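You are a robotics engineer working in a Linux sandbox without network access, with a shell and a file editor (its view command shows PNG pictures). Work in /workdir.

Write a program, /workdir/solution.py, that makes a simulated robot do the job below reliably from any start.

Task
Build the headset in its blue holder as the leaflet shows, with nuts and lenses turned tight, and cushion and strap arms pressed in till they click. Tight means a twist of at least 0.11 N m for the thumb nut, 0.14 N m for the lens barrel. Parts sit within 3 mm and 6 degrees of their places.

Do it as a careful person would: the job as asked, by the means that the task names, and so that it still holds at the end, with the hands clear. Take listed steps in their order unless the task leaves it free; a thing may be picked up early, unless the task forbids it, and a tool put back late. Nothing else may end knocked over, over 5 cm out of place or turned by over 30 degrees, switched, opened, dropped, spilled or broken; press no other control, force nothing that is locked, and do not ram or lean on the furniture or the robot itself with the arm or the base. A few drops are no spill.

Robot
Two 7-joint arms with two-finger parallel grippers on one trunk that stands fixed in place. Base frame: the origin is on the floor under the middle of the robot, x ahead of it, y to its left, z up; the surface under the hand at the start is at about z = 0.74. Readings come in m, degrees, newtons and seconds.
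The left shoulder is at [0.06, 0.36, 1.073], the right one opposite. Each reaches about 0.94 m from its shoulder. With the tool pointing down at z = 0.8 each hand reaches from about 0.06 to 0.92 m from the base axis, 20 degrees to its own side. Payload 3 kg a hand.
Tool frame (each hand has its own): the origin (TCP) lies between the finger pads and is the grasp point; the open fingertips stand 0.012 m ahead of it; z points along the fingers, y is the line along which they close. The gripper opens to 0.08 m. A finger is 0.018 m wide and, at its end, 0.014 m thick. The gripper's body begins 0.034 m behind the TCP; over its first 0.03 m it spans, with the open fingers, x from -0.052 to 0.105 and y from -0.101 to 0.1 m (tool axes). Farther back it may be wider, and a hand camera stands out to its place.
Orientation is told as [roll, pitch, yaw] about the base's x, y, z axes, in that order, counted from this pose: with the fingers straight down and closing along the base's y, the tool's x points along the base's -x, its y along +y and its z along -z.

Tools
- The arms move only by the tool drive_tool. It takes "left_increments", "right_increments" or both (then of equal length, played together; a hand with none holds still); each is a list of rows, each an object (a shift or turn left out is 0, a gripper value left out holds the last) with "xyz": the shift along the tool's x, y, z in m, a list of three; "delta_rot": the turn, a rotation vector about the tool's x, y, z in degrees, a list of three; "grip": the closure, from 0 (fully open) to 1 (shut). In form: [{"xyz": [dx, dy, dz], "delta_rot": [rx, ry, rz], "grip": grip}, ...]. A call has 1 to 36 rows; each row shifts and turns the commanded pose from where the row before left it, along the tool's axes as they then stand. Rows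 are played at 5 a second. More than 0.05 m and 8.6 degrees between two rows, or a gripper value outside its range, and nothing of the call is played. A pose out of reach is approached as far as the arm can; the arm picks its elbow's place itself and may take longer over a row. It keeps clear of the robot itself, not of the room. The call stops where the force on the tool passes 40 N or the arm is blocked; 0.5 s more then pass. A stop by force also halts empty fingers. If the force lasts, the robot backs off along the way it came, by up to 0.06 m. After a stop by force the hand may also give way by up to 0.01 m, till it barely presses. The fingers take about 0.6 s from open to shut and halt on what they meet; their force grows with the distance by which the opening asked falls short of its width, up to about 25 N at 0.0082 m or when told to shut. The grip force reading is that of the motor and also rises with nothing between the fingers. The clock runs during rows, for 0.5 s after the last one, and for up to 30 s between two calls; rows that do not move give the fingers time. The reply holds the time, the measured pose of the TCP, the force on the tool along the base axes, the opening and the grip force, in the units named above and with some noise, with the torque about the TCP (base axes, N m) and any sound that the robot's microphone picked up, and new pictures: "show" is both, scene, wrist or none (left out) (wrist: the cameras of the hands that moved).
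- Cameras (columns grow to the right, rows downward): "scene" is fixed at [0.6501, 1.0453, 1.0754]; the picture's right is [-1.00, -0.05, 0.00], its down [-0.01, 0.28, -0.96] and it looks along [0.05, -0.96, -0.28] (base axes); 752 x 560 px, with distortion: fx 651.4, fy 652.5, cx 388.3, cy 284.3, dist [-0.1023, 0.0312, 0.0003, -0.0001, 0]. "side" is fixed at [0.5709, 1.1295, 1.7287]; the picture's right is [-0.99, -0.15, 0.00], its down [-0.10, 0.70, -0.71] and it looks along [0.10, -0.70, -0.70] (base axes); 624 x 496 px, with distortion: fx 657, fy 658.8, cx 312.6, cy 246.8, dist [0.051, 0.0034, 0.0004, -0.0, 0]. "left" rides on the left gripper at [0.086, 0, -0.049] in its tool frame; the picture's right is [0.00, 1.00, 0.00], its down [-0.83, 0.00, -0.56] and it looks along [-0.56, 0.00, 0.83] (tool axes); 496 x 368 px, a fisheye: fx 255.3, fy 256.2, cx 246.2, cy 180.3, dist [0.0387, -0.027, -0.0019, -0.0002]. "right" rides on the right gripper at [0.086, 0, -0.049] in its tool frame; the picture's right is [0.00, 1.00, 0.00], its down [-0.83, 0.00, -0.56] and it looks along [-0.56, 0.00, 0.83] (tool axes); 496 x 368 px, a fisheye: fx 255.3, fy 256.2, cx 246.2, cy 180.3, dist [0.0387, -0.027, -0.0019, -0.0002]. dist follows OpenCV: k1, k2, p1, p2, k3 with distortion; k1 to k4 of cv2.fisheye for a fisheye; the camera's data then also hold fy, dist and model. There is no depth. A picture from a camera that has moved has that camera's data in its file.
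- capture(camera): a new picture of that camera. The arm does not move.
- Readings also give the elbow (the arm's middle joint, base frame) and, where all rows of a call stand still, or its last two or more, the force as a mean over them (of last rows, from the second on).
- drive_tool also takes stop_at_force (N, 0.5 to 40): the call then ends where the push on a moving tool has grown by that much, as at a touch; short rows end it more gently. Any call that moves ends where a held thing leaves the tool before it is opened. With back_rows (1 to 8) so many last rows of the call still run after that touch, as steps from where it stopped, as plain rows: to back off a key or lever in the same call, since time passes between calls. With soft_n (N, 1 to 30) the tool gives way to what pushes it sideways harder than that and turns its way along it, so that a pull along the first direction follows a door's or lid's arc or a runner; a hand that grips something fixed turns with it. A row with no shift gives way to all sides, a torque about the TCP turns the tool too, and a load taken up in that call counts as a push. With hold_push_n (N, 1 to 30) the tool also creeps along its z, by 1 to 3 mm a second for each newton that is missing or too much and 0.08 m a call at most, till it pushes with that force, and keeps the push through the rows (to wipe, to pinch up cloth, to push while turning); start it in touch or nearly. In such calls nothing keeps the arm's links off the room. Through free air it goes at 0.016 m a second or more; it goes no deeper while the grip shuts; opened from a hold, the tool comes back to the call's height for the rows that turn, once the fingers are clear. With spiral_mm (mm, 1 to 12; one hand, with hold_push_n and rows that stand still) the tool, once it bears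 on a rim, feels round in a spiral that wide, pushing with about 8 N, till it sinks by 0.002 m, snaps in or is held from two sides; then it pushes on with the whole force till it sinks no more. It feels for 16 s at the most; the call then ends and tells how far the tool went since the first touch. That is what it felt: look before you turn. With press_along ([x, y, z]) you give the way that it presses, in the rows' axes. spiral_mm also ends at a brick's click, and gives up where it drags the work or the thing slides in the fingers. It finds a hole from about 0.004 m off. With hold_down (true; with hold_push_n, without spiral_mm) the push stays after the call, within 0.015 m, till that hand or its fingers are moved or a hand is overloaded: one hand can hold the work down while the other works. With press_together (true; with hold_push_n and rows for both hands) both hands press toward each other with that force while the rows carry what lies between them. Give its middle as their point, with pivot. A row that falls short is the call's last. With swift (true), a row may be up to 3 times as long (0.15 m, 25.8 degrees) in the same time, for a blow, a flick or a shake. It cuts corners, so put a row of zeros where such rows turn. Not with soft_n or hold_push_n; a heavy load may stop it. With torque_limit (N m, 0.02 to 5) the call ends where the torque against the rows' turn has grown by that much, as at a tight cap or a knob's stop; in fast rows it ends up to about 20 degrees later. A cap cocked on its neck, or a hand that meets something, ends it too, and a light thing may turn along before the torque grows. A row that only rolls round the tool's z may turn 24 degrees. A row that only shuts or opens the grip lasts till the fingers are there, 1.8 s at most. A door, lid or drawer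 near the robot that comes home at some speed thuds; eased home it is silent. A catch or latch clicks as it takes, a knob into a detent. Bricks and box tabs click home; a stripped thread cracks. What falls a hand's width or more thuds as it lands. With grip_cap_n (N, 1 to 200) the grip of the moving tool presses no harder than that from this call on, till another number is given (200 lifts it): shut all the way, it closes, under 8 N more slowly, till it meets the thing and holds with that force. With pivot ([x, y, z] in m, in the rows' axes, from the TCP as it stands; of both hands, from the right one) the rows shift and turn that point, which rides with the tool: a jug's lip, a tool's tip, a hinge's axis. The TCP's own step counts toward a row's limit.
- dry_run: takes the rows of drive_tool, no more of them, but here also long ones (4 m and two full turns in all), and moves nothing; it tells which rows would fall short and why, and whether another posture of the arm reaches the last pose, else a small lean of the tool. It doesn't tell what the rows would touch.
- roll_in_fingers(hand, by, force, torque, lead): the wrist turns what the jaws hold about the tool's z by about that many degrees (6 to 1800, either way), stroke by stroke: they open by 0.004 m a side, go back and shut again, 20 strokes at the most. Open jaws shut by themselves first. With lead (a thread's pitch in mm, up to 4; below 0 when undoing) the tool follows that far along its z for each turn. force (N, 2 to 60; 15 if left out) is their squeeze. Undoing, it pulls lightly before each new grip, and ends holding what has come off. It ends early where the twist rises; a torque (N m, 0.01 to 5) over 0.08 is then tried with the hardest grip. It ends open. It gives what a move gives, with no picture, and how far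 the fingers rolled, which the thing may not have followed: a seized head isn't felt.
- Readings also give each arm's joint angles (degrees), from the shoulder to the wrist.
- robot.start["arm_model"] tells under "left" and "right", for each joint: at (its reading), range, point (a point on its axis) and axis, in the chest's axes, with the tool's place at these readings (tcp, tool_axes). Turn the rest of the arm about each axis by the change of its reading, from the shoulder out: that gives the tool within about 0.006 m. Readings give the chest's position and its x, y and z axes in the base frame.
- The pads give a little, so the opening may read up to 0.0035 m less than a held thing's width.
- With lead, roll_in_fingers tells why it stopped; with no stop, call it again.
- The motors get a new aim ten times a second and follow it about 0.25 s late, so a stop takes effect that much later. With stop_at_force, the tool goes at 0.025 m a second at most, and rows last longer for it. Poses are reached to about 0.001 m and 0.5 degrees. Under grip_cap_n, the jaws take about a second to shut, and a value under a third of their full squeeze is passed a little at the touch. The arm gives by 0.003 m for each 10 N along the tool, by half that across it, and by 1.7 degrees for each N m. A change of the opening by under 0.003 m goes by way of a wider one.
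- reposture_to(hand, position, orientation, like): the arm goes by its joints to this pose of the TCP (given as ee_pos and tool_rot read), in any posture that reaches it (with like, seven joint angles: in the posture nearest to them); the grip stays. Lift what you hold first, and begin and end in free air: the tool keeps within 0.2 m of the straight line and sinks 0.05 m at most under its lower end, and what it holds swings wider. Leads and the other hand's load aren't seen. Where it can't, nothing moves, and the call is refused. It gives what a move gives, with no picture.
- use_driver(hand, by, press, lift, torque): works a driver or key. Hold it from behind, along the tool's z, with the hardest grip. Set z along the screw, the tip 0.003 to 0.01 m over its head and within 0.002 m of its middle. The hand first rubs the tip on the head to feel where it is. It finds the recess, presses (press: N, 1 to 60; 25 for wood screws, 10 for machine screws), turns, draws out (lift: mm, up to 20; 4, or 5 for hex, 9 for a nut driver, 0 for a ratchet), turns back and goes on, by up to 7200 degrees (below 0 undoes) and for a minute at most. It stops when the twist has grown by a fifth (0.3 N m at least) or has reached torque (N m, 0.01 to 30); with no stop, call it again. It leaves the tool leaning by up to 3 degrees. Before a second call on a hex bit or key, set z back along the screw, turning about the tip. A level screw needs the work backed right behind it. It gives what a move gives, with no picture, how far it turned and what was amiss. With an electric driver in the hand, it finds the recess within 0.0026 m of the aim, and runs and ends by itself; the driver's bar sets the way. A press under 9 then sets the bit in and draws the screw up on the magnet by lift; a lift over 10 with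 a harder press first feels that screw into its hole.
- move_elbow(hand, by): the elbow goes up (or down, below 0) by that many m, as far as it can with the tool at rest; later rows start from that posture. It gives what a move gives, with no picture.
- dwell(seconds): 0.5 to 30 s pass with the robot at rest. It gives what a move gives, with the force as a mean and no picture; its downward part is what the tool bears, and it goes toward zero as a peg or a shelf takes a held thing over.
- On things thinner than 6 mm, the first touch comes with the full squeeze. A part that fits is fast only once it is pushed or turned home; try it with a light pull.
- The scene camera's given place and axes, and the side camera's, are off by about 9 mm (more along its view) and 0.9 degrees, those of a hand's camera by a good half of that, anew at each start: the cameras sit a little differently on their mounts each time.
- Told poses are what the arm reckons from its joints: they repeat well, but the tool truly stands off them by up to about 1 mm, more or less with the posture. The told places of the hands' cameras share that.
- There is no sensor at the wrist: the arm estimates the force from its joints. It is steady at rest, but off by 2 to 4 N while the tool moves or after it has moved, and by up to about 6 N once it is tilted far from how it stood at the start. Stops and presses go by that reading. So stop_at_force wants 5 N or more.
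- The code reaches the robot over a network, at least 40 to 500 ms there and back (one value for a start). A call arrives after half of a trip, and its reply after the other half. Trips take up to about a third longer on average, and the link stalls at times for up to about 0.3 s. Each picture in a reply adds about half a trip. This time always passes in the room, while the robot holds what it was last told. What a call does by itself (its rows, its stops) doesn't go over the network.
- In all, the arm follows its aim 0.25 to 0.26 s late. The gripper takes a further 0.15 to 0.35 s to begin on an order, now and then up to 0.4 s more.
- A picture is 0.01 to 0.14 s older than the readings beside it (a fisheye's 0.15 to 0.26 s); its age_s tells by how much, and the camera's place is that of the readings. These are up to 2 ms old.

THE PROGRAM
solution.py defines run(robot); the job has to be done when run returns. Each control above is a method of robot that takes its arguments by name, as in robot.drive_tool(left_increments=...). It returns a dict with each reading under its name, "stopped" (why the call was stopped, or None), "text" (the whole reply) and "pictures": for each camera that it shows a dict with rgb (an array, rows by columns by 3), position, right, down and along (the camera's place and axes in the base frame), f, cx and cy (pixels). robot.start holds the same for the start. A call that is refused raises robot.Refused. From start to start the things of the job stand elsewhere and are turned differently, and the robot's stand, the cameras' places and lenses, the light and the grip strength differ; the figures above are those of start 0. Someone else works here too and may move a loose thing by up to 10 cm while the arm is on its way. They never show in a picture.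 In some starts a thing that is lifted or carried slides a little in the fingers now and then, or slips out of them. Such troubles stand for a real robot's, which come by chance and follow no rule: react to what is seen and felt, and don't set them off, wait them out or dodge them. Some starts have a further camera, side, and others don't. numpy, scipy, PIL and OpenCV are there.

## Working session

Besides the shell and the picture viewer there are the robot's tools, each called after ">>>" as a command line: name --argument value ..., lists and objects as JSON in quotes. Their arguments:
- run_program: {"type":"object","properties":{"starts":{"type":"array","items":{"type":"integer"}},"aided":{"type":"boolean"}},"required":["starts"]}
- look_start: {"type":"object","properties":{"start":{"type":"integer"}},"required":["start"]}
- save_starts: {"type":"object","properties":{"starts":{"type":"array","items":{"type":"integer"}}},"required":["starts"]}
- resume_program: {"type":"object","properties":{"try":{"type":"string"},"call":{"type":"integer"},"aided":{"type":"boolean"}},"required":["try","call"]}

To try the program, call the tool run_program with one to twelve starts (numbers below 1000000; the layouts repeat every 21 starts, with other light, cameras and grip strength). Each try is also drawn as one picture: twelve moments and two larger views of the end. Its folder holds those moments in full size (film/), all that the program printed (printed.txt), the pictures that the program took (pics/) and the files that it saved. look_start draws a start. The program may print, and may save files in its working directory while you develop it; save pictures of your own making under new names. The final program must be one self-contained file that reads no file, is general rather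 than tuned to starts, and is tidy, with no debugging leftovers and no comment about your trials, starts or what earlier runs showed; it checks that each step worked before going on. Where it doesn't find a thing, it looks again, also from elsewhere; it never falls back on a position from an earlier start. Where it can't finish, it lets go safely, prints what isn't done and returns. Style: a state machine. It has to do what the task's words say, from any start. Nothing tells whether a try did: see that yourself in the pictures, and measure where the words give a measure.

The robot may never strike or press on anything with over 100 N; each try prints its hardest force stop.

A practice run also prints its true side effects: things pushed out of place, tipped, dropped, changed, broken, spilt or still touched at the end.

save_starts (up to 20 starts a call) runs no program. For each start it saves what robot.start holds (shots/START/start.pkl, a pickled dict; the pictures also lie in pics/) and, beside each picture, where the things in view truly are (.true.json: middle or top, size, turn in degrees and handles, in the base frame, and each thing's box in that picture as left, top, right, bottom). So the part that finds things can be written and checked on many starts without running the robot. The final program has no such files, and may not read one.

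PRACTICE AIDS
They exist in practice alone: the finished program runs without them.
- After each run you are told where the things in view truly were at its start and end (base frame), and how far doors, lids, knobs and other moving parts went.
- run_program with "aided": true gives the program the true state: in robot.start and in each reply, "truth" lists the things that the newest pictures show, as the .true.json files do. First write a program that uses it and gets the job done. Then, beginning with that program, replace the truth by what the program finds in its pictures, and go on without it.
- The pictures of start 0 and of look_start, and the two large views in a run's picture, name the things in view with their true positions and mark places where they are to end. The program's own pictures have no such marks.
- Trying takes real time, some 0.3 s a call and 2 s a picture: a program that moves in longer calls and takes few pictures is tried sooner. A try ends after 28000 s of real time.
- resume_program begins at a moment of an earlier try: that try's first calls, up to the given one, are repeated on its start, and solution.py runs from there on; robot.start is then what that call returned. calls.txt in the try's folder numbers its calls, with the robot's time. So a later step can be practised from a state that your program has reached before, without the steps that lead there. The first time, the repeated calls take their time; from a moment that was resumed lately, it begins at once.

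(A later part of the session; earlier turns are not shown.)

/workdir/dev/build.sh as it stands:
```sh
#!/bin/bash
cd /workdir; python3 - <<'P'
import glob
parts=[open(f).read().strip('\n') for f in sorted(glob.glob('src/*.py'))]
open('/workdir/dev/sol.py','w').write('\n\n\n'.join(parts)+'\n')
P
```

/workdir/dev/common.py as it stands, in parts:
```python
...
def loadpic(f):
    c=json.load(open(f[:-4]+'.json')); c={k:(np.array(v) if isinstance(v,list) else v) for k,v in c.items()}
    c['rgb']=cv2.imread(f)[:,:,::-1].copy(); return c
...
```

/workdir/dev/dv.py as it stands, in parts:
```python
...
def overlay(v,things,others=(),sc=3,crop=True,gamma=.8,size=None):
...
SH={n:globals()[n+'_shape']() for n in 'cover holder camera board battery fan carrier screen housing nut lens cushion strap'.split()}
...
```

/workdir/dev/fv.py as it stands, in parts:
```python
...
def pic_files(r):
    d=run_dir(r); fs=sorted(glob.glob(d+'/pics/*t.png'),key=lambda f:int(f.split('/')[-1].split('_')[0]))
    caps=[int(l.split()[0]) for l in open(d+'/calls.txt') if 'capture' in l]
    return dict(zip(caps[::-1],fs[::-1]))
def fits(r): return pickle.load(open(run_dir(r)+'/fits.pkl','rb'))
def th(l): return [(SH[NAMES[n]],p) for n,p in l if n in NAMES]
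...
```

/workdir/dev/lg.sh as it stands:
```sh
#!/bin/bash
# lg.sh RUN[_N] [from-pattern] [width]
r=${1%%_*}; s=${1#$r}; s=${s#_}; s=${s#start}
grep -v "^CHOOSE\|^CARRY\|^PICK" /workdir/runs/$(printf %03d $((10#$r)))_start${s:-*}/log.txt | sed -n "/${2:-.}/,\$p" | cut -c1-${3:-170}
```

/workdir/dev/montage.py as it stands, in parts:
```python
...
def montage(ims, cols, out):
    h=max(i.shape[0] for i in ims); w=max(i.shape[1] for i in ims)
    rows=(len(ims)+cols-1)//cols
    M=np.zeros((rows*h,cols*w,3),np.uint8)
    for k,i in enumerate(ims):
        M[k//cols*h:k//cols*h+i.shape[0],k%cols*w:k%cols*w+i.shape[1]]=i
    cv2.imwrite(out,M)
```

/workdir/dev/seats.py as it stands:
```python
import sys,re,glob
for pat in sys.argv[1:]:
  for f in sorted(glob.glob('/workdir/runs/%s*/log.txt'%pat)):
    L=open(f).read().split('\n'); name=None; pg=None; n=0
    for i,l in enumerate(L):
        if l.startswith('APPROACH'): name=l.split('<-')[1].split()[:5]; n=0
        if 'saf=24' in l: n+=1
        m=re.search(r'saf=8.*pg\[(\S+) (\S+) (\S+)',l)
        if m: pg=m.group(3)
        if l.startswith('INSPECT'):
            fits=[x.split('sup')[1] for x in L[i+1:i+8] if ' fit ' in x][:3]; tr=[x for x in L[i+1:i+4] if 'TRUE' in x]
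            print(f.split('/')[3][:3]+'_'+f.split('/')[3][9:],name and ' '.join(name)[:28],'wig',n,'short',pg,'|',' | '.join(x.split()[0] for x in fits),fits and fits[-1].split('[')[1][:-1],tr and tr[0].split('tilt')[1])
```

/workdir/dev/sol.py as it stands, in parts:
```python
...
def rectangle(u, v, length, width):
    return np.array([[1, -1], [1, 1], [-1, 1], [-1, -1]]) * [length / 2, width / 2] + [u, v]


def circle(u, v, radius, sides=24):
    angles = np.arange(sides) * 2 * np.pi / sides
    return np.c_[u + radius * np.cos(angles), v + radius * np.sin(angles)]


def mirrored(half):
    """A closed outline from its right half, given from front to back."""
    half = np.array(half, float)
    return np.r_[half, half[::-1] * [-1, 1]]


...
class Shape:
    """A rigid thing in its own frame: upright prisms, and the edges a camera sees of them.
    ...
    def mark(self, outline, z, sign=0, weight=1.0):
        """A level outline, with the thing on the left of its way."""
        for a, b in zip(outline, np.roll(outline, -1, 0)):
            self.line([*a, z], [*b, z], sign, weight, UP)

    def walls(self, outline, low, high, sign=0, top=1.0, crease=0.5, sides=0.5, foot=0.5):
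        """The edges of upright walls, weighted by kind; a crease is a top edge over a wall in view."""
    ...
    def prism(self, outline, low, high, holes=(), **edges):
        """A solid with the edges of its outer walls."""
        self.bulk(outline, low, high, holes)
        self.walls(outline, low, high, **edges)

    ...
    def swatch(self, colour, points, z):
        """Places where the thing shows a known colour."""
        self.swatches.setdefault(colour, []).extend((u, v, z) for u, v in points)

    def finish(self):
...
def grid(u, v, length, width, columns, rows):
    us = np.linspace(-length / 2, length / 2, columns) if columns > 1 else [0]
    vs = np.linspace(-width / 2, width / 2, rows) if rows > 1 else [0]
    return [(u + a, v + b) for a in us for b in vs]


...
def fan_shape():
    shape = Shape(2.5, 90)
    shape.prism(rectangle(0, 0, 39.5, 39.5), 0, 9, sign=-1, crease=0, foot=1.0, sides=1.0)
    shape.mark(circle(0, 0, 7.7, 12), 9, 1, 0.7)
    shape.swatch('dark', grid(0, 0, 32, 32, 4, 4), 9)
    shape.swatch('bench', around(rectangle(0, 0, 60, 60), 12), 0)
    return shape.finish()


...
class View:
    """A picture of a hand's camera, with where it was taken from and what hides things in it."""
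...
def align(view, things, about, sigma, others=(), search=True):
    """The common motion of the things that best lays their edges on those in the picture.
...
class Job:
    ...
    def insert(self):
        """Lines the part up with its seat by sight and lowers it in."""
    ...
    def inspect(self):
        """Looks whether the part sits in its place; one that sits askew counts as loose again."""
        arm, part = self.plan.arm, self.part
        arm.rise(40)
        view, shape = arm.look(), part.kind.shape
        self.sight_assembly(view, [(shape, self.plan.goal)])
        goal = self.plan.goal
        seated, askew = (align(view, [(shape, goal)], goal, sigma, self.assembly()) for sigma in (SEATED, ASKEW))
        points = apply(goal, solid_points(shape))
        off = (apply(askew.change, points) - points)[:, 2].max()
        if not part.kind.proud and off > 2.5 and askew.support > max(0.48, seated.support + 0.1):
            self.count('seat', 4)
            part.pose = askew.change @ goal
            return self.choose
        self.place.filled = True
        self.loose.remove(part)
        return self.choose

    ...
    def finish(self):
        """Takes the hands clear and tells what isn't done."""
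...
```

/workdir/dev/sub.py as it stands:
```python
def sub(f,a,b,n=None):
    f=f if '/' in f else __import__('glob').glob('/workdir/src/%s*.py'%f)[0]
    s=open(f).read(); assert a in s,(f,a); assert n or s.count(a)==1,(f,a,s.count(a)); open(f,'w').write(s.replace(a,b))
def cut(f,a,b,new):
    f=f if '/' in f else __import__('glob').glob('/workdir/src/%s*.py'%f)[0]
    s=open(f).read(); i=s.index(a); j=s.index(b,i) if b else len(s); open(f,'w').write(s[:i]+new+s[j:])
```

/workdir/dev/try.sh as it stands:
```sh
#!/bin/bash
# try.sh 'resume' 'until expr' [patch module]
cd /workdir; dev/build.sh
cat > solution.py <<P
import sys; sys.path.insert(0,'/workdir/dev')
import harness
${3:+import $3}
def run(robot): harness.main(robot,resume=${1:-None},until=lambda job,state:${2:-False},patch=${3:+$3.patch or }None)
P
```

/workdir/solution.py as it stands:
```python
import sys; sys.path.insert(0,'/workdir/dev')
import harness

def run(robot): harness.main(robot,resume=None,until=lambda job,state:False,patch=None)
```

>>> run_program --starts '[16,1]' --aided true

```text
start 16: the program ran to its end; ended at 767 s after 331 calls; force stops 0; side effects: none; picture: runs/027_start16/film.png
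truly, at the start (base frame, m): main board middle [0.741, 0.399, 0.746], turned -90.0 degrees; flat battery middle [0.873, 0.508, 0.745], turned 179.0 degrees; cooling fan middle [0.606, 0.397, 0.745], turned -67.0 degrees; screen carrier middle [0.941, 0.415, 0.749], turned 180.0 degrees; visor housing middle [0.823, -0.232, 0.757], turned -88.0 degrees; camera module middle [0.564, 0.267, 0.748], turned 96.0 degrees; eye screen middle [0.804, 0.59, 0.745], turned -135.0 degrees; camera module middle [0.59, 0.318, 0.748], turned 97.0 degrees; eye screen middle [0.654, 0.495, 0.745], turned 69.0 degrees; thumb nut middle [0.581, -0.076, 0.748], turned 164.0 degrees; lens barrel middle [0.591, 0.03, 0.751], turned 37.0 degrees; strap arm middle [0.584, 0.148, 0.745], turned 97.0 degrees; thumb nut middle [0.66, 0.025, 0.748], turned 146.0 degrees; lens barrel middle [0.584, -0.227, 0.751], turned 78.0 degrees; strap arm middle [0.658, 0.113, 0.745], turned -91.0 degrees; face cushion middle [0.699, -0.16, 0.767], turned -94.0 degrees
truly, at the end (base frame, m): main board middle [0.767, 0.15, 0.762], turned -91.0 degrees; flat battery middle [0.767, 0.189, 0.763], turned -91.0 degrees; cooling fan middle [0.766, 0.111, 0.763], turned 180.0 degrees; screen carrier middle [0.767, 0.15, 0.767], turned -91.0 degrees; visor housing middle [0.76, 0.151, 0.779], turned -91.0 degrees; camera module middle [0.727, 0.198, 0.76], turned -1.0 degrees; eye screen middle [0.768, 0.182, 0.778], turned -90.0 degrees; camera module middle [0.726, 0.104, 0.76], turned 89.0 degrees; eye screen middle [0.767, 0.119, 0.778], turned 90.0 degrees; thumb nut middle [0.76, 0.078, 0.796], turned -10.0 degrees; lens barrel middle [0.767, 0.183, 0.797], turned -128.0 degrees; strap arm middle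 [0.759, 0.052, 0.833], turned 89.0 degrees; thumb nut middle [0.761, 0.224, 0.796], turned -24.0 degrees; lens barrel middle [0.766, 0.119, 0.797], turned -58.0 degrees; strap arm middle [0.761, 0.251, 0.833], turned -91.0 degrees; face cushion middle [0.76, 0.151, 0.818], turned -91.0 degrees
The headset is built.
done ['right strap arm'] calls 331 real 650

start 1: the program ran to its end; ended at 845 s after 363 calls; force stops 0; side effects: none; picture: runs/027_start1/film.png
truly, at the start (base frame, m): main board middle [0.717, 0.372, 0.746], turned -66.0 degrees; flat battery middle [0.565, 0.305, 0.745], turned 118.0 degrees; cooling fan middle [0.622, 0.211, 0.745], turned -137.0 degrees; screen carrier middle [0.92, 0.334, 0.749], turned -49.0 degrees; visor housing middle [0.901, -0.353, 0.757], turned -21.0 degrees; camera module middle [0.64, 0.082, 0.748], turned -16.0 degrees; eye screen middle [0.697, 0.147, 0.745], turned -150.0 degrees; camera module middle [0.551, 0.122, 0.748], turned 113.0 degrees; eye screen middle [0.606, 0.437, 0.745], turned -121.0 degrees; thumb nut middle [0.58, -0.139, 0.748], turned -136.0 degrees; lens barrel middle [0.641, -0.179, 0.751], turned -176.0 degrees; strap arm middle [0.572, 0.028, 0.745], turned 66.0 degrees; thumb nut middle [0.55, -0.327, 0.748], turned -102.0 degrees; lens barrel middle [0.559, -0.474, 0.751], turned 34.0 degrees; strap arm middle [0.671, -0.013, 0.745], turned -87.0 degrees; face cushion middle [0.692, -0.369, 0.767], turned -79.0 degrees
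truly, at the end (base frame, m): main board middle [0.766, 0.0, 0.762], turned -89.0 degrees; flat battery middle [0.765, 0.039, 0.763], turned 91.0 degrees; cooling fan middle [0.767, -0.039, 0.763], turned -89.0 degrees; screen carrier middle [0.766, 0.0, 0.767], turned -89.0 degrees; visor housing middle [0.76, 0.0, 0.779], turned -89.0 degrees; camera module middle [0.727, -0.047, 0.76], turned 1.0 degrees; eye screen middle [0.768, -0.031, 0.778], turned -179.0 degrees; camera module middle [0.726, 0.047, 0.76], turned 91.0 degrees; eye screen middle [0.767, 0.032, 0.778], turned -179.0 degrees; thumb nut middle [0.759, 0.073, 0.796], turned 86.0 degrees; lens barrel middle [0.766, 0.032, 0.797], turned 67.0 degrees; strap arm middle [0.759, 0.1, 0.833], turned -90.0 degrees; thumb nut middle [0.761, -0.073, 0.796], turned -71.0 degrees; lens barrel middle [0.767, -0.032, 0.797], turned 82.0 degrees; strap arm middle [0.761, -0.099, 0.833], turned 91.0 degrees; face cushion middle [0.76, 0.0, 0.818], turned -89.0 degrees
The headset is built.
done ['right strap arm'] calls 363 real 712
```

View /workdir/runs/027_start16/film.png

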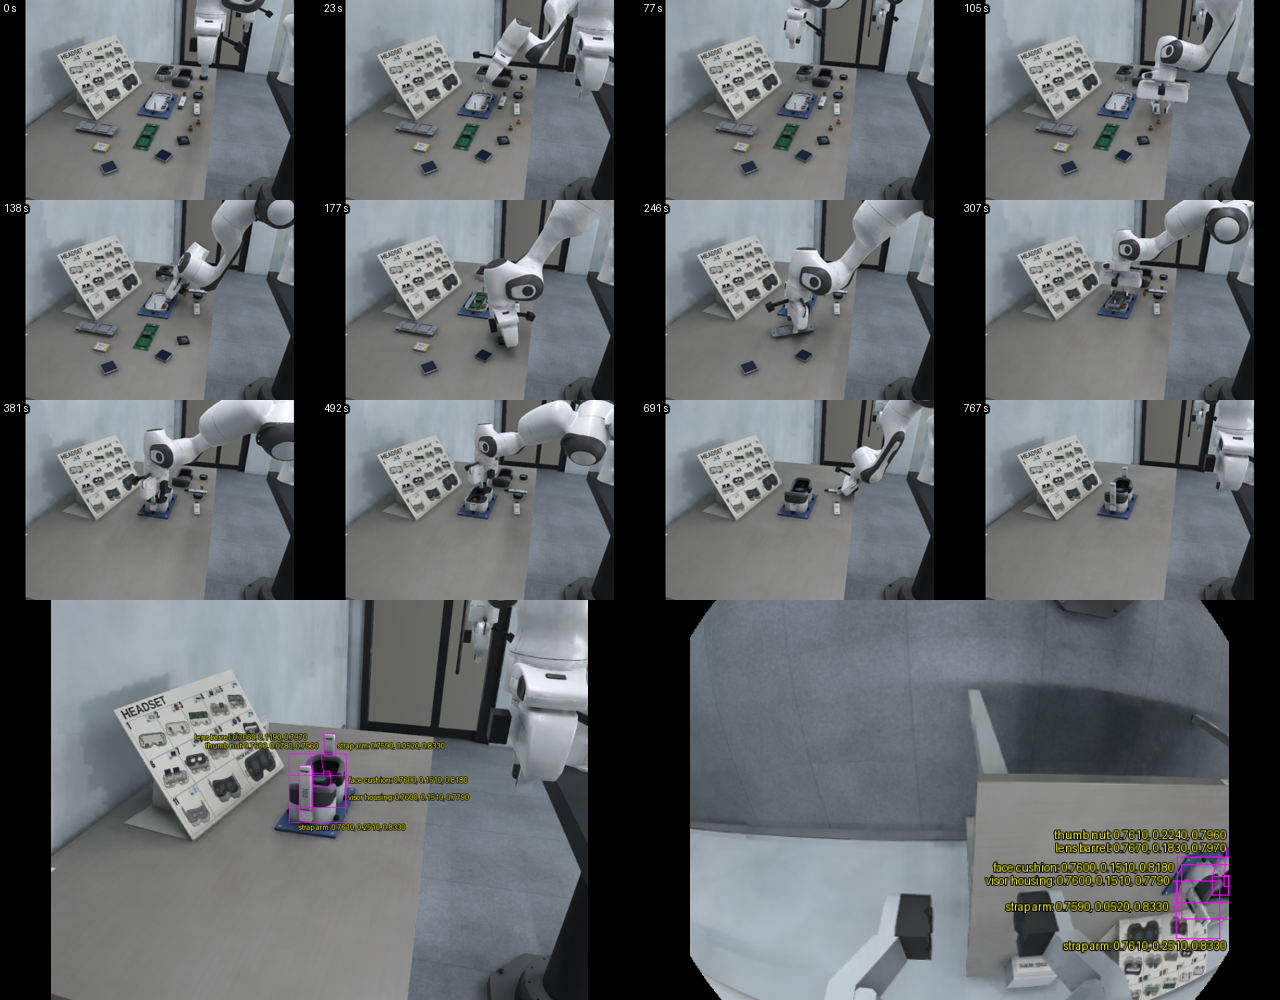

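```bash
cd /workdir; python3 dev/seats.py 027 | cut -c1-150; grep -h "snap\|rose to\|STOPPED\|RELOCATE\|RECOVER\|PRESS\|BACK_OFF\|PUT_BACK\|SEARCH\|out of reach\|crack\|thud" runs/027_*/log.txt | cut -c1-60,110-330
```

```text
027_1 camera module left tilt 30 wig 0 short -0.10 | 0.81 | 0.73 | 0.76 0.33 -0.84 0.86 -0.75 0.09 -0.02  0 [0.752, 0.768]
027_1 camera module left tilt 30 wig 0 short -0.23 | 0.75 | 0.73 | 0.79 -0.58 -0.51 -0.26 -0.01 0.59 0.23  0 [0.752, 0.768]
027_1 main board left tilt 10 wig 0 short 0.05 | 0.72 | 0.60 | 0.60 -0.34 0.21 -0.36 -0.34 -0.04 -0.07  0 [0.756, 0.769]
027_1 fan right tilt -20 final wig 0 short 0.13 | 0.51 | 0.33 | 0.45 -0.23 -0.99 7.14 0.17 -0.08 0.03  0 [0.758, 0.768]
027_1 battery left tilt -10 final wig 0 short 0.09 | 0.48 | 0.74 | 0.79 0.32 -0.66 0.52 -0.02 -0.89 -0.02  0 [0.758, 0.768]
027_1 screen carrier left tilt -20 wig 1 short 0.17 | 0.60 | 0.59 | 0.61 0.17 0.51 0.67 0.31 0.08 0.06  0 [0.758, 0.777]
027_1 eye screen left tilt -10 wig 0 short 0.18 | 0.57 | 0.64 | 0.68 0.85 -0.81 -0.30 -0.46 0.54 0.03  0 [0.773, 0.782]
027_1 eye screen right tilt -10 wig 0 short 0.01 | 0.51 | 0.60 | 0.64 0.05 1.06 -0.03 0.67 -0.20 0.34  0 [0.773, 0.782]
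027_1 visor housing left tilt 10 wig 0 short 0.07 | 0.31 | 0.52 | 0.52 0.26 0.03 -0.28 -0.01 -0.17 -0.07  0 [0.762, 0.796]
027_1 thumb nut left tilt 0 wig 0 short 4.93 | 0.56 | 0.66 | 0.68 0.44 0.51 -0.88 -0.54 0.36 -0.03  0 [0.788, 0.805]
027_1 thumb nut right tilt 0 wig 1 short 4.93 | 0.58 | 0.72 | 0.74 0.35 -0.12 -0.77 -0.01 0.69 -0.03  0 [0.788, 0.805]
027_1 lens barrel left tilt 0 wig 0 short 2.06 | 0.58 | 0.47 | 0.48 -0.09 -0.08 -0.28 -0.06 -0.21 0.03  0 [0.786, 0.808]
027_1 lens barrel right tilt 0 wig 0 short 1.75 | 0.56 | 0.44 | 0.44 -0.07 0.11 -0.06 -0.16 0.01 -0.02  0 [0.786, 0.808]
027_1 face cushion right tilt 0 wig 0 short 0.40 | 0.34 | 0.48 | 0.49 -0.16 0.58 -0.71 0.86 -0.51 0.41  0 [0.791, 0.845]
027_1 strap arm left tilt 45 wig 0 short 1.31 | 0.37 | 0.61 | 0.67 1.04 -0.02 -1.70 -0.14 -0.96 -0.16  0 [0.773, 0.892]
027_1 strap arm right tilt 45 wig 0 short 1.59 | 0.33 | 0.50 | 0.53 0.57 -0.07 -1.52 0.11 -1.35 0.07  0 [0.773, 0.892]
027_16 camera module left tilt 30 wig 0 short 0.17 | 0.83 | 0.81 | 0.82 -0.23 0.12 0.68 0.01 0.84 0.37  0 [0.752, 0.768]
027_16 camera module left tilt 30 wig 0 short -0.04 | 0.80 | 0.69 | 0.76 0.59 0.55 1.51 1.85 0.38 0.40  0 [0.752, 0.768]
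027_16 main board left tilt 10 wig 0 short -0.04 | 0.61 | 0.67 | 0.68 -0.21 -0.65 -0.12 0.17 0.06 -0.02  0 [0.756, 0.769]
027_16 fan left tilt 10 final wig 1 short 0.04 | 0.60 | 0.35 | 0.41 -1.56 1.17 -0.58 -0.12 -1.58 0.32  0 [0.758, 0.768]
027_16 battery left tilt 20 final wig 0 short 0.19 | 0.57 | 0.77 | 0.85 -0.04 0.08 0.80 0.01 1.97 0.18  0 [0.758, 0.768]
027_16 screen carrier left tilt 10 wig 0 short 0.38 | 0.64 | 0.62 | 0.62 -0.41 0.34 0.16 -0.21 0.12 -0.01  0 [0.758, 0.777]
027_16 eye screen left tilt 10 wig 0 short 0.30 | 0.62 | 0.75 | 0.76 -0.50 -0.92 -0.59 -0.30 0.10 -0.08  0 [0.773, 0.782]
027_16 eye screen left tilt 10 wig 0 short 1.13 | 0.50 | 0.76 | 0.81 -0.04 0.27 -1.17 0.06 0.11 0.02  0 [0.773, 0.782]
027_16 visor housing right tilt 40 wig 0 short -0.69 | 0.41 | 0.53 | 0.57 -1.06 -0.65 -0.87 0.21 0.06 0.26  0 [0.762, 0.796]
027_16 thumb nut left tilt 0 wig 0 short 5.03 | 0.59 | 0.71 | 0.75 0.06 1.11 -0.52 -0.68 0.06 -0.02  0 [0.788, 0.805]
027_16 thumb nut left tilt 0 wig 0 short 4.94 | 0.56 | 0.73 | 0.76 -0.28 0.63 -0.50 -1.06 -0.37 -0.05  0 [0.788, 0.805]
027_16 lens barrel left tilt 0 wig 0 short 2.12 | 0.59 | 0.50 | 0.52 -0.05 -0.08 0.07 0.39 -0.56 0.00  0 [0.786, 0.808]
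027_16 lens barrel left tilt 0 wig 1 short 1.91 | 0.56 | 0.50 | 0.50 -0.19 0.10 -0.34 0.07 -0.38 0.01  0 [0.786, 0.808]
027_16 face cushion left tilt -10 wig 0 short -0.38 | 0.34 | 0.52 | 0.55 0.17 0.09 -0.85 -0.45 0.19 -0.11  0 [0.791, 0.845]
027_16 strap arm left tilt 45 wig 0 short 1.80 | 0.43 | 0.60 | 0.53 0.55 -0.13 0.55 -0.04 -0.85 -0.34  0 [0.773, 0.892]
027_16 strap arm right tilt 45 wig 0 short 1.62 | 0.43 | 0.56 | 0.57 2.63 -0.05 0.47 -0.21 -0.49 0.12  0 [0.773, 0.892]
  #239 523s L roll_in_fingers by=55 force=25 torque=0.135 [79 1.4] Tz -0.07 q7 -9 fingers rolled: 1.0 | strokes: 2 | stopped: the twist at the wrist rose to the torque asked for
      STOPPED the twist at the wrist rose to the torque aske
  #270 641s R roll_in_fingers by=55 force=25 torque=0.135 [7.9 1.6] Tz 0.11 q7 -45 fingers rolled: 20.0 | strokes: 2 | stopped: the twist at the wrist rose to the torque asked for
      STOPPED the twist at the wrist rose to the torque aske
  #288 685s L roll_in_fingers by=55 force=25 torque=0.25 [761 0.3] Tz -0.09 q7 -47 fingers rolled: 20.0 | strokes: 2 | stopped: the twist at the wrist rose to the torque asked for
      STOPPED the twist at the wrist rose to the torque aske
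  #306 730s R roll_in_fingers by=55 force=25 torque=0.25 [76 2.7] Tz 0.02 q7 -59 fingers rolled: 20.0 | strokes: 2 | stopped: the twist at the wrist rose to the torque asked for
      STOPPED the twist at the wrist rose to the torque aske
PRESS @322
  #326 766s R 19r saf=21 [759.0 0.8 840.7] [-0.6 9.9 128.4] p | STOP 19 force
  #340 796s L 15r saf=8.0 [758.6 111.9 851.9] pg[0.15 -0.74 0.02 q7 -98 heard: snap | STOP 15 force
  #357 835s R 15r saf=8.0 [761.3 -110.4 853.4] pg[-0.01 -0.2 0.35 q7 -67 heard: snap
  #209 460s L roll_in_fingers by=55 force=25 torque=0.135 [7-0.2 -0.2] Tz 0.06 q7 -23 fingers rolled: 29.0 | strokes: 2 | stopped: the twist at the wrist rose to the torque asked for
      STOPPED the twist at the wrist rose to the torque aske
  #236 572s L roll_in_fingers by=55 force=25 torque=0.135 [70 2.0] Tz 0.02 q7 -3 fingers rolled: 2.0 | strokes: 2 | stopped: the twist at the wrist rose to the torque asked for
      STOPPED the twist at the wrist rose to the torque aske
  #253 610s L roll_in_fingers by=55 force=25 torque=0.25 [76.4 1.4] Tz 0.02 q7 -48 fingers rolled: 20.0 | strokes: 2 | stopped: the twist at the wrist rose to the torque asked for
      STOPPED the twist at the wrist rose to the torque aske
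  #273 656s L roll_in_fingers by=55 force=25 torque=0.25 [768 0.5] Tz 0.14 q7 -55 fingers rolled: 20.0 | strokes: 2 | stopped: the twist at the wrist rose to the torque asked for
      STOPPED the twist at the wrist rose to the torque aske
  #285 676s L 15r saf=8.0 [760.3 236.0 839.5] pg[0.10 -0.34 z 0.11 q7 17 heard: snap
  #300 706s L 15r saf=8.0 [760.8 261.3 854.1] pg[0.27 -0.45 .25 q7 -99 heard: snap | STOP 14 force
  #325 756s R 16r saf=8.0 [758.8 41.3 855.0] pg[0.36 -0.80 1.02 q7 -87 heard: snap | STOP 15 force
```

```bash
cd /workdir; dev/lg.sh 27_1 "^SCREW" 215 | head -30 | cut -c1-215; dev/lg.sh 27_1 "^CLICK" 215 | head -12; grep -n "fan sup" runs/027_start1/log.txt | tail -2;  grep -n "fan sup" runs/027_start16/log.txt | tail -1
```

```text
SCREW @221
  #222 407s L 2r  [761.0 73.3 814.1] pg[-0.75 -0.31 4.87 -0.11 0.16 -0.39] w15.0 F [-5.2 2.3 4.1] Tz -0.11 q7 -62 
  #223 409s L 6r  [761.4 72.9 814.1] [-0.1 0.1 159.6] w15.0 F [0.3 1.3 2.4] Tz -0.04 q7 -164 
RUN_DOWN @223
  #224 417s L 30r  [761.6 72.6 812.4] [0.0 0.0 159.8] w14.6 F [0.1 0.2 0.5] Tz 0.01 q7 -164 
  #225 425s L 30r  [761.3 73.1 812.6] [0.0 0.0 159.9] w14.6 F [0.6 0.3 1.2] Tz -0.12 q7 -164 
  #226 432s L 30r  [761.5 72.9 812.6] [-0.1 0.0 159.7] w14.6 F [0.0 -0.2 1.0] Tz 0.03 q7 -164 
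  #227 441s L 30r  [761.3 72.9 812.2] [0.3 0.0 159.9] w14.6 F [0.6 1.3 3.3] Tz -0.03 q7 -164 
  #228 448s L 30r  [761.0 73.0 810.3] [0.0 0.1 159.6] w14.6 F [-0.2 0.5 0.9] Tz -0.05 q7 -164 
  #229 457s L 30r  [761.5 72.8 810.4] [0.0 -0.1 160.0] w14.6 F [-1.5 1.6 1.5] Tz -0.05 q7 -164 
  #230 465s L 30r  [761.7 72.6 810.1] [-0.1 0.1 159.7] w14.6 F [-0.8 -0.2 1.3] Tz -0.10 q7 -164 
  #231 473s L 30r  [761.4 73.3 811.2] [0.3 0.1 159.8] w14.6 F [0.2 0.1 2.0] Tz -0.01 q7 -164 
      TRUE thumb nut [0.761, 0.073, 0.796] yaw 137.0 tilt 0 [0.788, 0.805]
     fit p232 thumb nut sup 0.75 n50 [-0.19 0.03 -0.30 0.00 -0.00 0.00]
  #233 481s L 30r  [761.5 72.6 810.0] [0.0 0.1 159.4] w14.3 F [-1.9 0.7 3.6] Tz -0.29 q7 -164 
TIGHTEN @233
  #234 485s L 11r  [761.5 73.7 809.7] [-0.3 -0.1 -30.0] w21.3 F [-0.3 0.5 1.7] Tz -0.16 q7 -6 
  #235 500s L roll_in_fingers by=55 force=25 torque=0.135 [761.1 73.2 809.3] [-0.2 -0.1 -85.2] w23.9 F [0.5 1.1 -0.1] Tz 0.02 q7 -57 fingers rolled: 55.0 | strokes: 2
TIGHTEN @235
  #236 501s L 6r  [761.6 73.0 809.7] [-0.2 -0.1 -30.5] w21.1 F [0.2 -0.2 0.6] Tz 0.00 q7 -6 
  #237 509s L roll_in_fingers by=55 force=25 torque=0.135 [761.1 72.7 809.7] [0.0 0.1 -85.5] w23.9 F [-0.4 0.7 2.4] Tz -0.05 q7 -57 fingers rolled: 55.0 | strokes: 1
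TIGHTEN @237
  #238 510s L 6r  [761.0 73.6 810.2] [-0.3 -0.2 -29.9] w21.1 F [0.3 0.0 0.7] Tz -0.02 q7 -6 
  #239 523s L roll_in_fingers by=55 force=25 torque=0.135 [761.2 73.5 810.3] [0.0 -0.2 -33.5] w23.6 F [0.8 0.9 1.4] Tz -0.07 q7 -9 fingers rolled: 1.0 | strokes: 2 | stopped: the twist at the wrist rose to the torqu
      STOPPED the twist at the wrist rose to the torque asked for
INSPECT @239
  #240 524s L 4r  [761.0 73.7 850.2] [0.0 -0.2 -33.5] w23.6 F [-0.3 -0.4 0.5] Tz -0.04 q7 -9 
      TRUE thumb nut [0.761, 0.073, 0.796] yaw 84.0 tilt 0 [0.788, 0.805]
     fit p241 visor housing sup 0.56 n594 [-0.40 -1.16 -0.10 0.01 -0.01 -0.46]
     fit p241 thumb nut sup 0.66 n72 [0.14 0.10 -0.10 -0.03 0.02 -0.00]
CLICK @319
  #320 751s R 5r  [761.2 -84.8 838.2] pg[0.09 1.42 0.31 0.06 0.08 0.27] w13.3 F [-4.3 -3.0 20.6] Tz 0.24 q7 31 
  #321 752s R 3r  [760.9 -84.8 838.2] pg[0.00 1.42 0.46 0.06 0.18 0.07] w13.3 F [1.0 -1.6 7.3] Tz 0.08 q7 31 
  #322 754s R 2r  [760.9 -84.9 838.2] [0.1 0.0 0.4] w18.2 F [-0.5 -0.7 2.8] Tz 0.11 q7 31 
PRESS @322
  #323 755s R 4r  [761.1 -84.8 877.0] [0.1 0.0 0.5] w18.2 F [-0.4 -0.4 2.8] Tz -0.13 q7 30 
  #324 760s R 21r  [758.5 0.5 862.8] [0.0 9.9 128.6] w80.0 F [0.0 -1.8 3.7] Tz -0.05 q7 -83 
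  #325 761s R 2r  [758.6 0.3 862.7] [0.0 9.9 128.6] w80.0 F [0.3 -1.1 2.8] Tz 0.00 q7 -83 
  #326 766s R 19r saf=21 [759.0 0.8 840.7] [-0.6 9.9 128.4] w80.0 F [-2.3 -2.0 4.6] Tz 0.02 q7 -82 heard: snap | STOP 19 force
INSPECT @326
  #327 767s R 4r  [759.2 0.8 879.8] [-0.5 9.9 128.5] w80.0 F [-0.9 -1.4 2.1] Tz 0.03 q7 -83 
      TRUE face cushion [0.76, 0.001, 0.818] yaw -90.0 tilt 0 [0.791, 0.845]
168:     fit p103 fan sup 0.33 n66 [-0.13 0.04 -0.04 -0.01 -0.01 0.09]
169:     fit p103 fan sup 0.45 n88 [-0.23 -0.99 7.14 0.17 -0.08 0.03]
170:     fit p102 fan sup 0.41 n92 [-1.56 1.17 -0.58 -0.12 -1.58 0.32]
```

```bash
cd /workdir/dev; cat > t29.py <<'E'
from fv import *
ims=[]
for r in('27_1','27_16','26_7'):
    pf=pic_files(r); F=[x for x in fits(r) if x[4][0][0]=='fan']
    for m,tool,mount,width,things,others in (F[1],F[-2]):
        v=View(common.loadpic(pf[m]),tool,mount,width); ims.append(overlay(v,th(things),th(others),size=(490,400),gamma=.6))
montage(ims,3,'/workdir/v/a.png')
E
python3 t29.py
```

```text
(no output)
```

View /workdir/v/a.png

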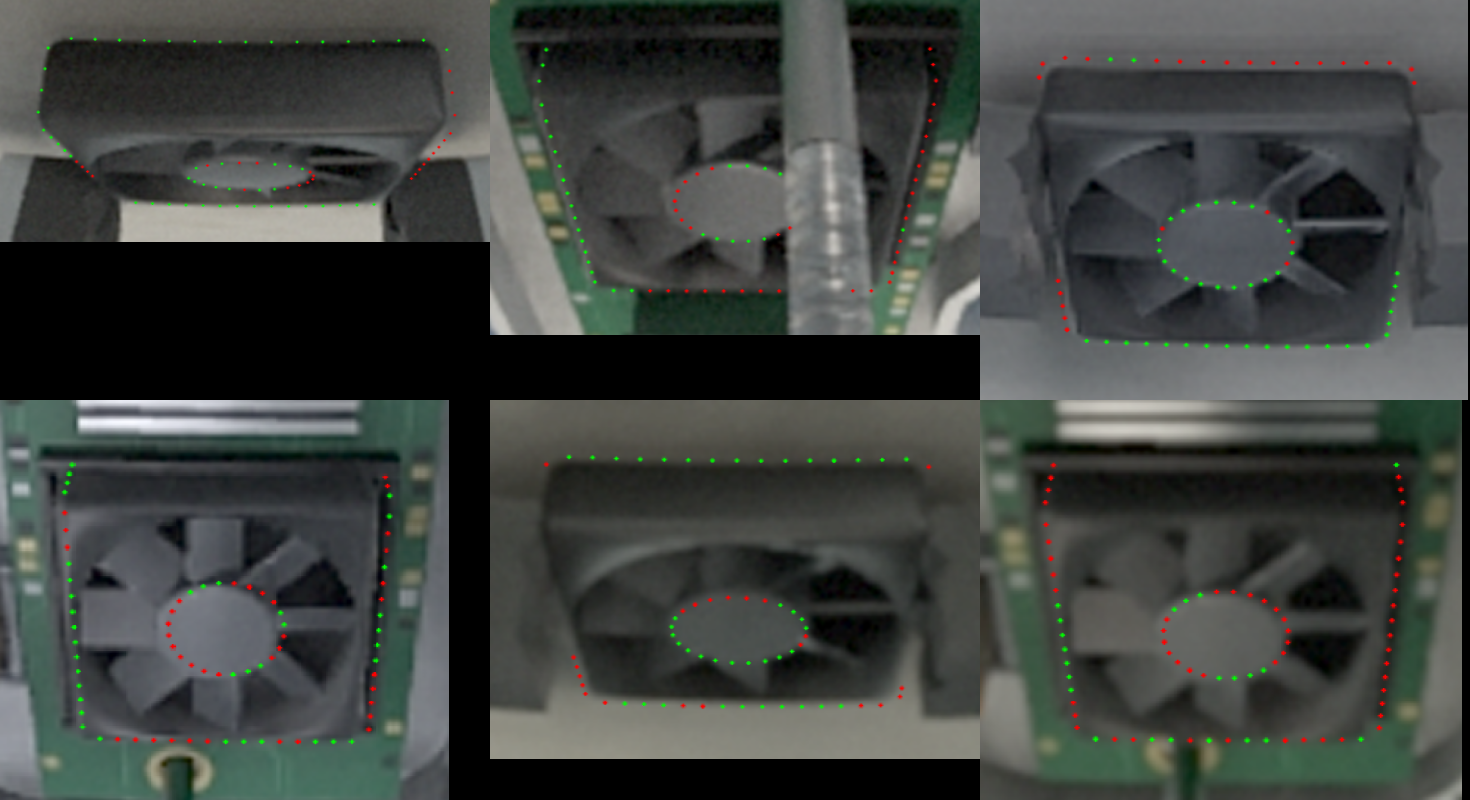

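```bash
cd /workdir/dev; cat > t29.py <<'E'
from fv import *
D=[]
for r in('27_1','27_16','26_7','26_1','26_16'):
    pf=pic_files(r); F=[x for x in fits(r) if x[4][0][0]=='fan']; seen=set()
    for m,tool,mount,width,things,others in F:
        if m in seen: continue
        seen.add(m); D.append((View(common.loadpic(pf[m]),tool,mount,width),things[0][1],th(others),len(seen)))
def mk(w=39.5,c=2.0,hub=7.9,hz=9,ring=18.4,sign=0,crease=.5,wr=.5,H=9):
    shape = Shape(2.5, 90); h=w/2
    o=mirrored([(h-c,-h),(h,c-h),(h,h-c),(h-c,h)])
    shape.prism(o,0,H,sign=-1,top=0,crease=crease,foot=1.0,sides=.5)
    shape.walls(o,0,H,sign=sign,top=1,**BARE)
    shape.mark(circle(0,0,hub,16),hz,1,1.0)
    if wr: shape.mark(circle(0,0,ring,32)[::-1],H,1,wr)
    return shape.finish()
def ev(sh):
    S=np.array([(align(v,[(sh,p)],p,(.6,.6,.3,.3,.3,.6),o).support,k) for v,p,o,k in D]); return np.array([S[S[:,1]==k,0].mean() for k in range(1,6)]),S[:,0].mean().round(3)
print('old',ev(SH['fan'])); print('new',ev(mk()))
for k,vs in dict(w=(39,40),hub=(7.6,8.2),hz=(8.3,9.5),ring=(17.8,19),sign=(-1,),crease=(0,),wr=(0,),H=(8.5,9.5),c=(3,)).items():
    for x in vs: print(k,x,ev(mk(**{k:x})))
E
python3 t29.py
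```

```text
old (array([0.73, 0.6 , 0.51, 0.45, 0.34]), np.float64(0.526))
new (array([0.58, 0.5 , 0.44, 0.45, 0.48]), np.float64(0.49))
w 39 (array([0.59, 0.52, 0.46, 0.45, 0.51]), np.float64(0.504))
w 40 (array([0.48, 0.45, 0.41, 0.41, 0.45]), np.float64(0.438))
hub 7.6 (array([0.58, 0.5 , 0.43, 0.43, 0.49]), np.float64(0.486))
hub 8.2 (array([0.56, 0.48, 0.42, 0.44, 0.46]), np.float64(0.47))
hz 8.3 (array([0.58, 0.49, 0.42, 0.37, 0.47]), np.float64(0.463))
hz 9.5 (array([0.55, 0.44, 0.39, 0.4 , 0.47]), np.float64(0.452))
ring 17.8 (array([0.58, 0.5 , 0.44, 0.46, 0.49]), np.float64(0.493))
ring 19 (array([0.58, 0.49, 0.43, 0.45, 0.48]), np.float64(0.483))
sign -1 (array([0.59, 0.5 , 0.41, 0.34, 0.29]), np.float64(0.427))
crease 0 (array([0.59, 0.52, 0.45, 0.48, 0.49]), np.float64(0.505))
wr 0 (array([0.66, 0.56, 0.49, 0.53, 0.52]), np.float64(0.552))
H 8.5 (array([0.6 , 0.47, 0.4 , 0.4 , 0.48]), np.float64(0.471))
H 9.5 (array([0.5 , 0.43, 0.41, 0.4 , 0.47]), np.float64(0.444))
c 3 (array([0.55, 0.48, 0.43, 0.46, 0.48]), np.float64(0.478))
```

```bash
cd /workdir; python3 - <<'P'
import sys; sys.path.insert(0,'dev')
from sub import *
cut('30',"    shape.prism(rectangle(0, 0, 39.5, 39.5)","    shape.swatch('dark', grid(0, 0, 32","""    outline = mirrored([(18, -19.6), (19.6, -18), (19.6, 18), (18, 19.6)])
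    shape.prism(outline, 0, 9, sign=-1, top=0, crease=0, foot=1.0)
    shape.walls(outline, 0, 9, **BARE)
    shape.mark(circle(0, 0, 7.8, 16), 9, 1)
""")
sub('70',"max(0.48, seated.support + 0.1)","max(0.5, seated.support + 0.12)")
P
dev/try.sh None False
```

```text
(no output)
```

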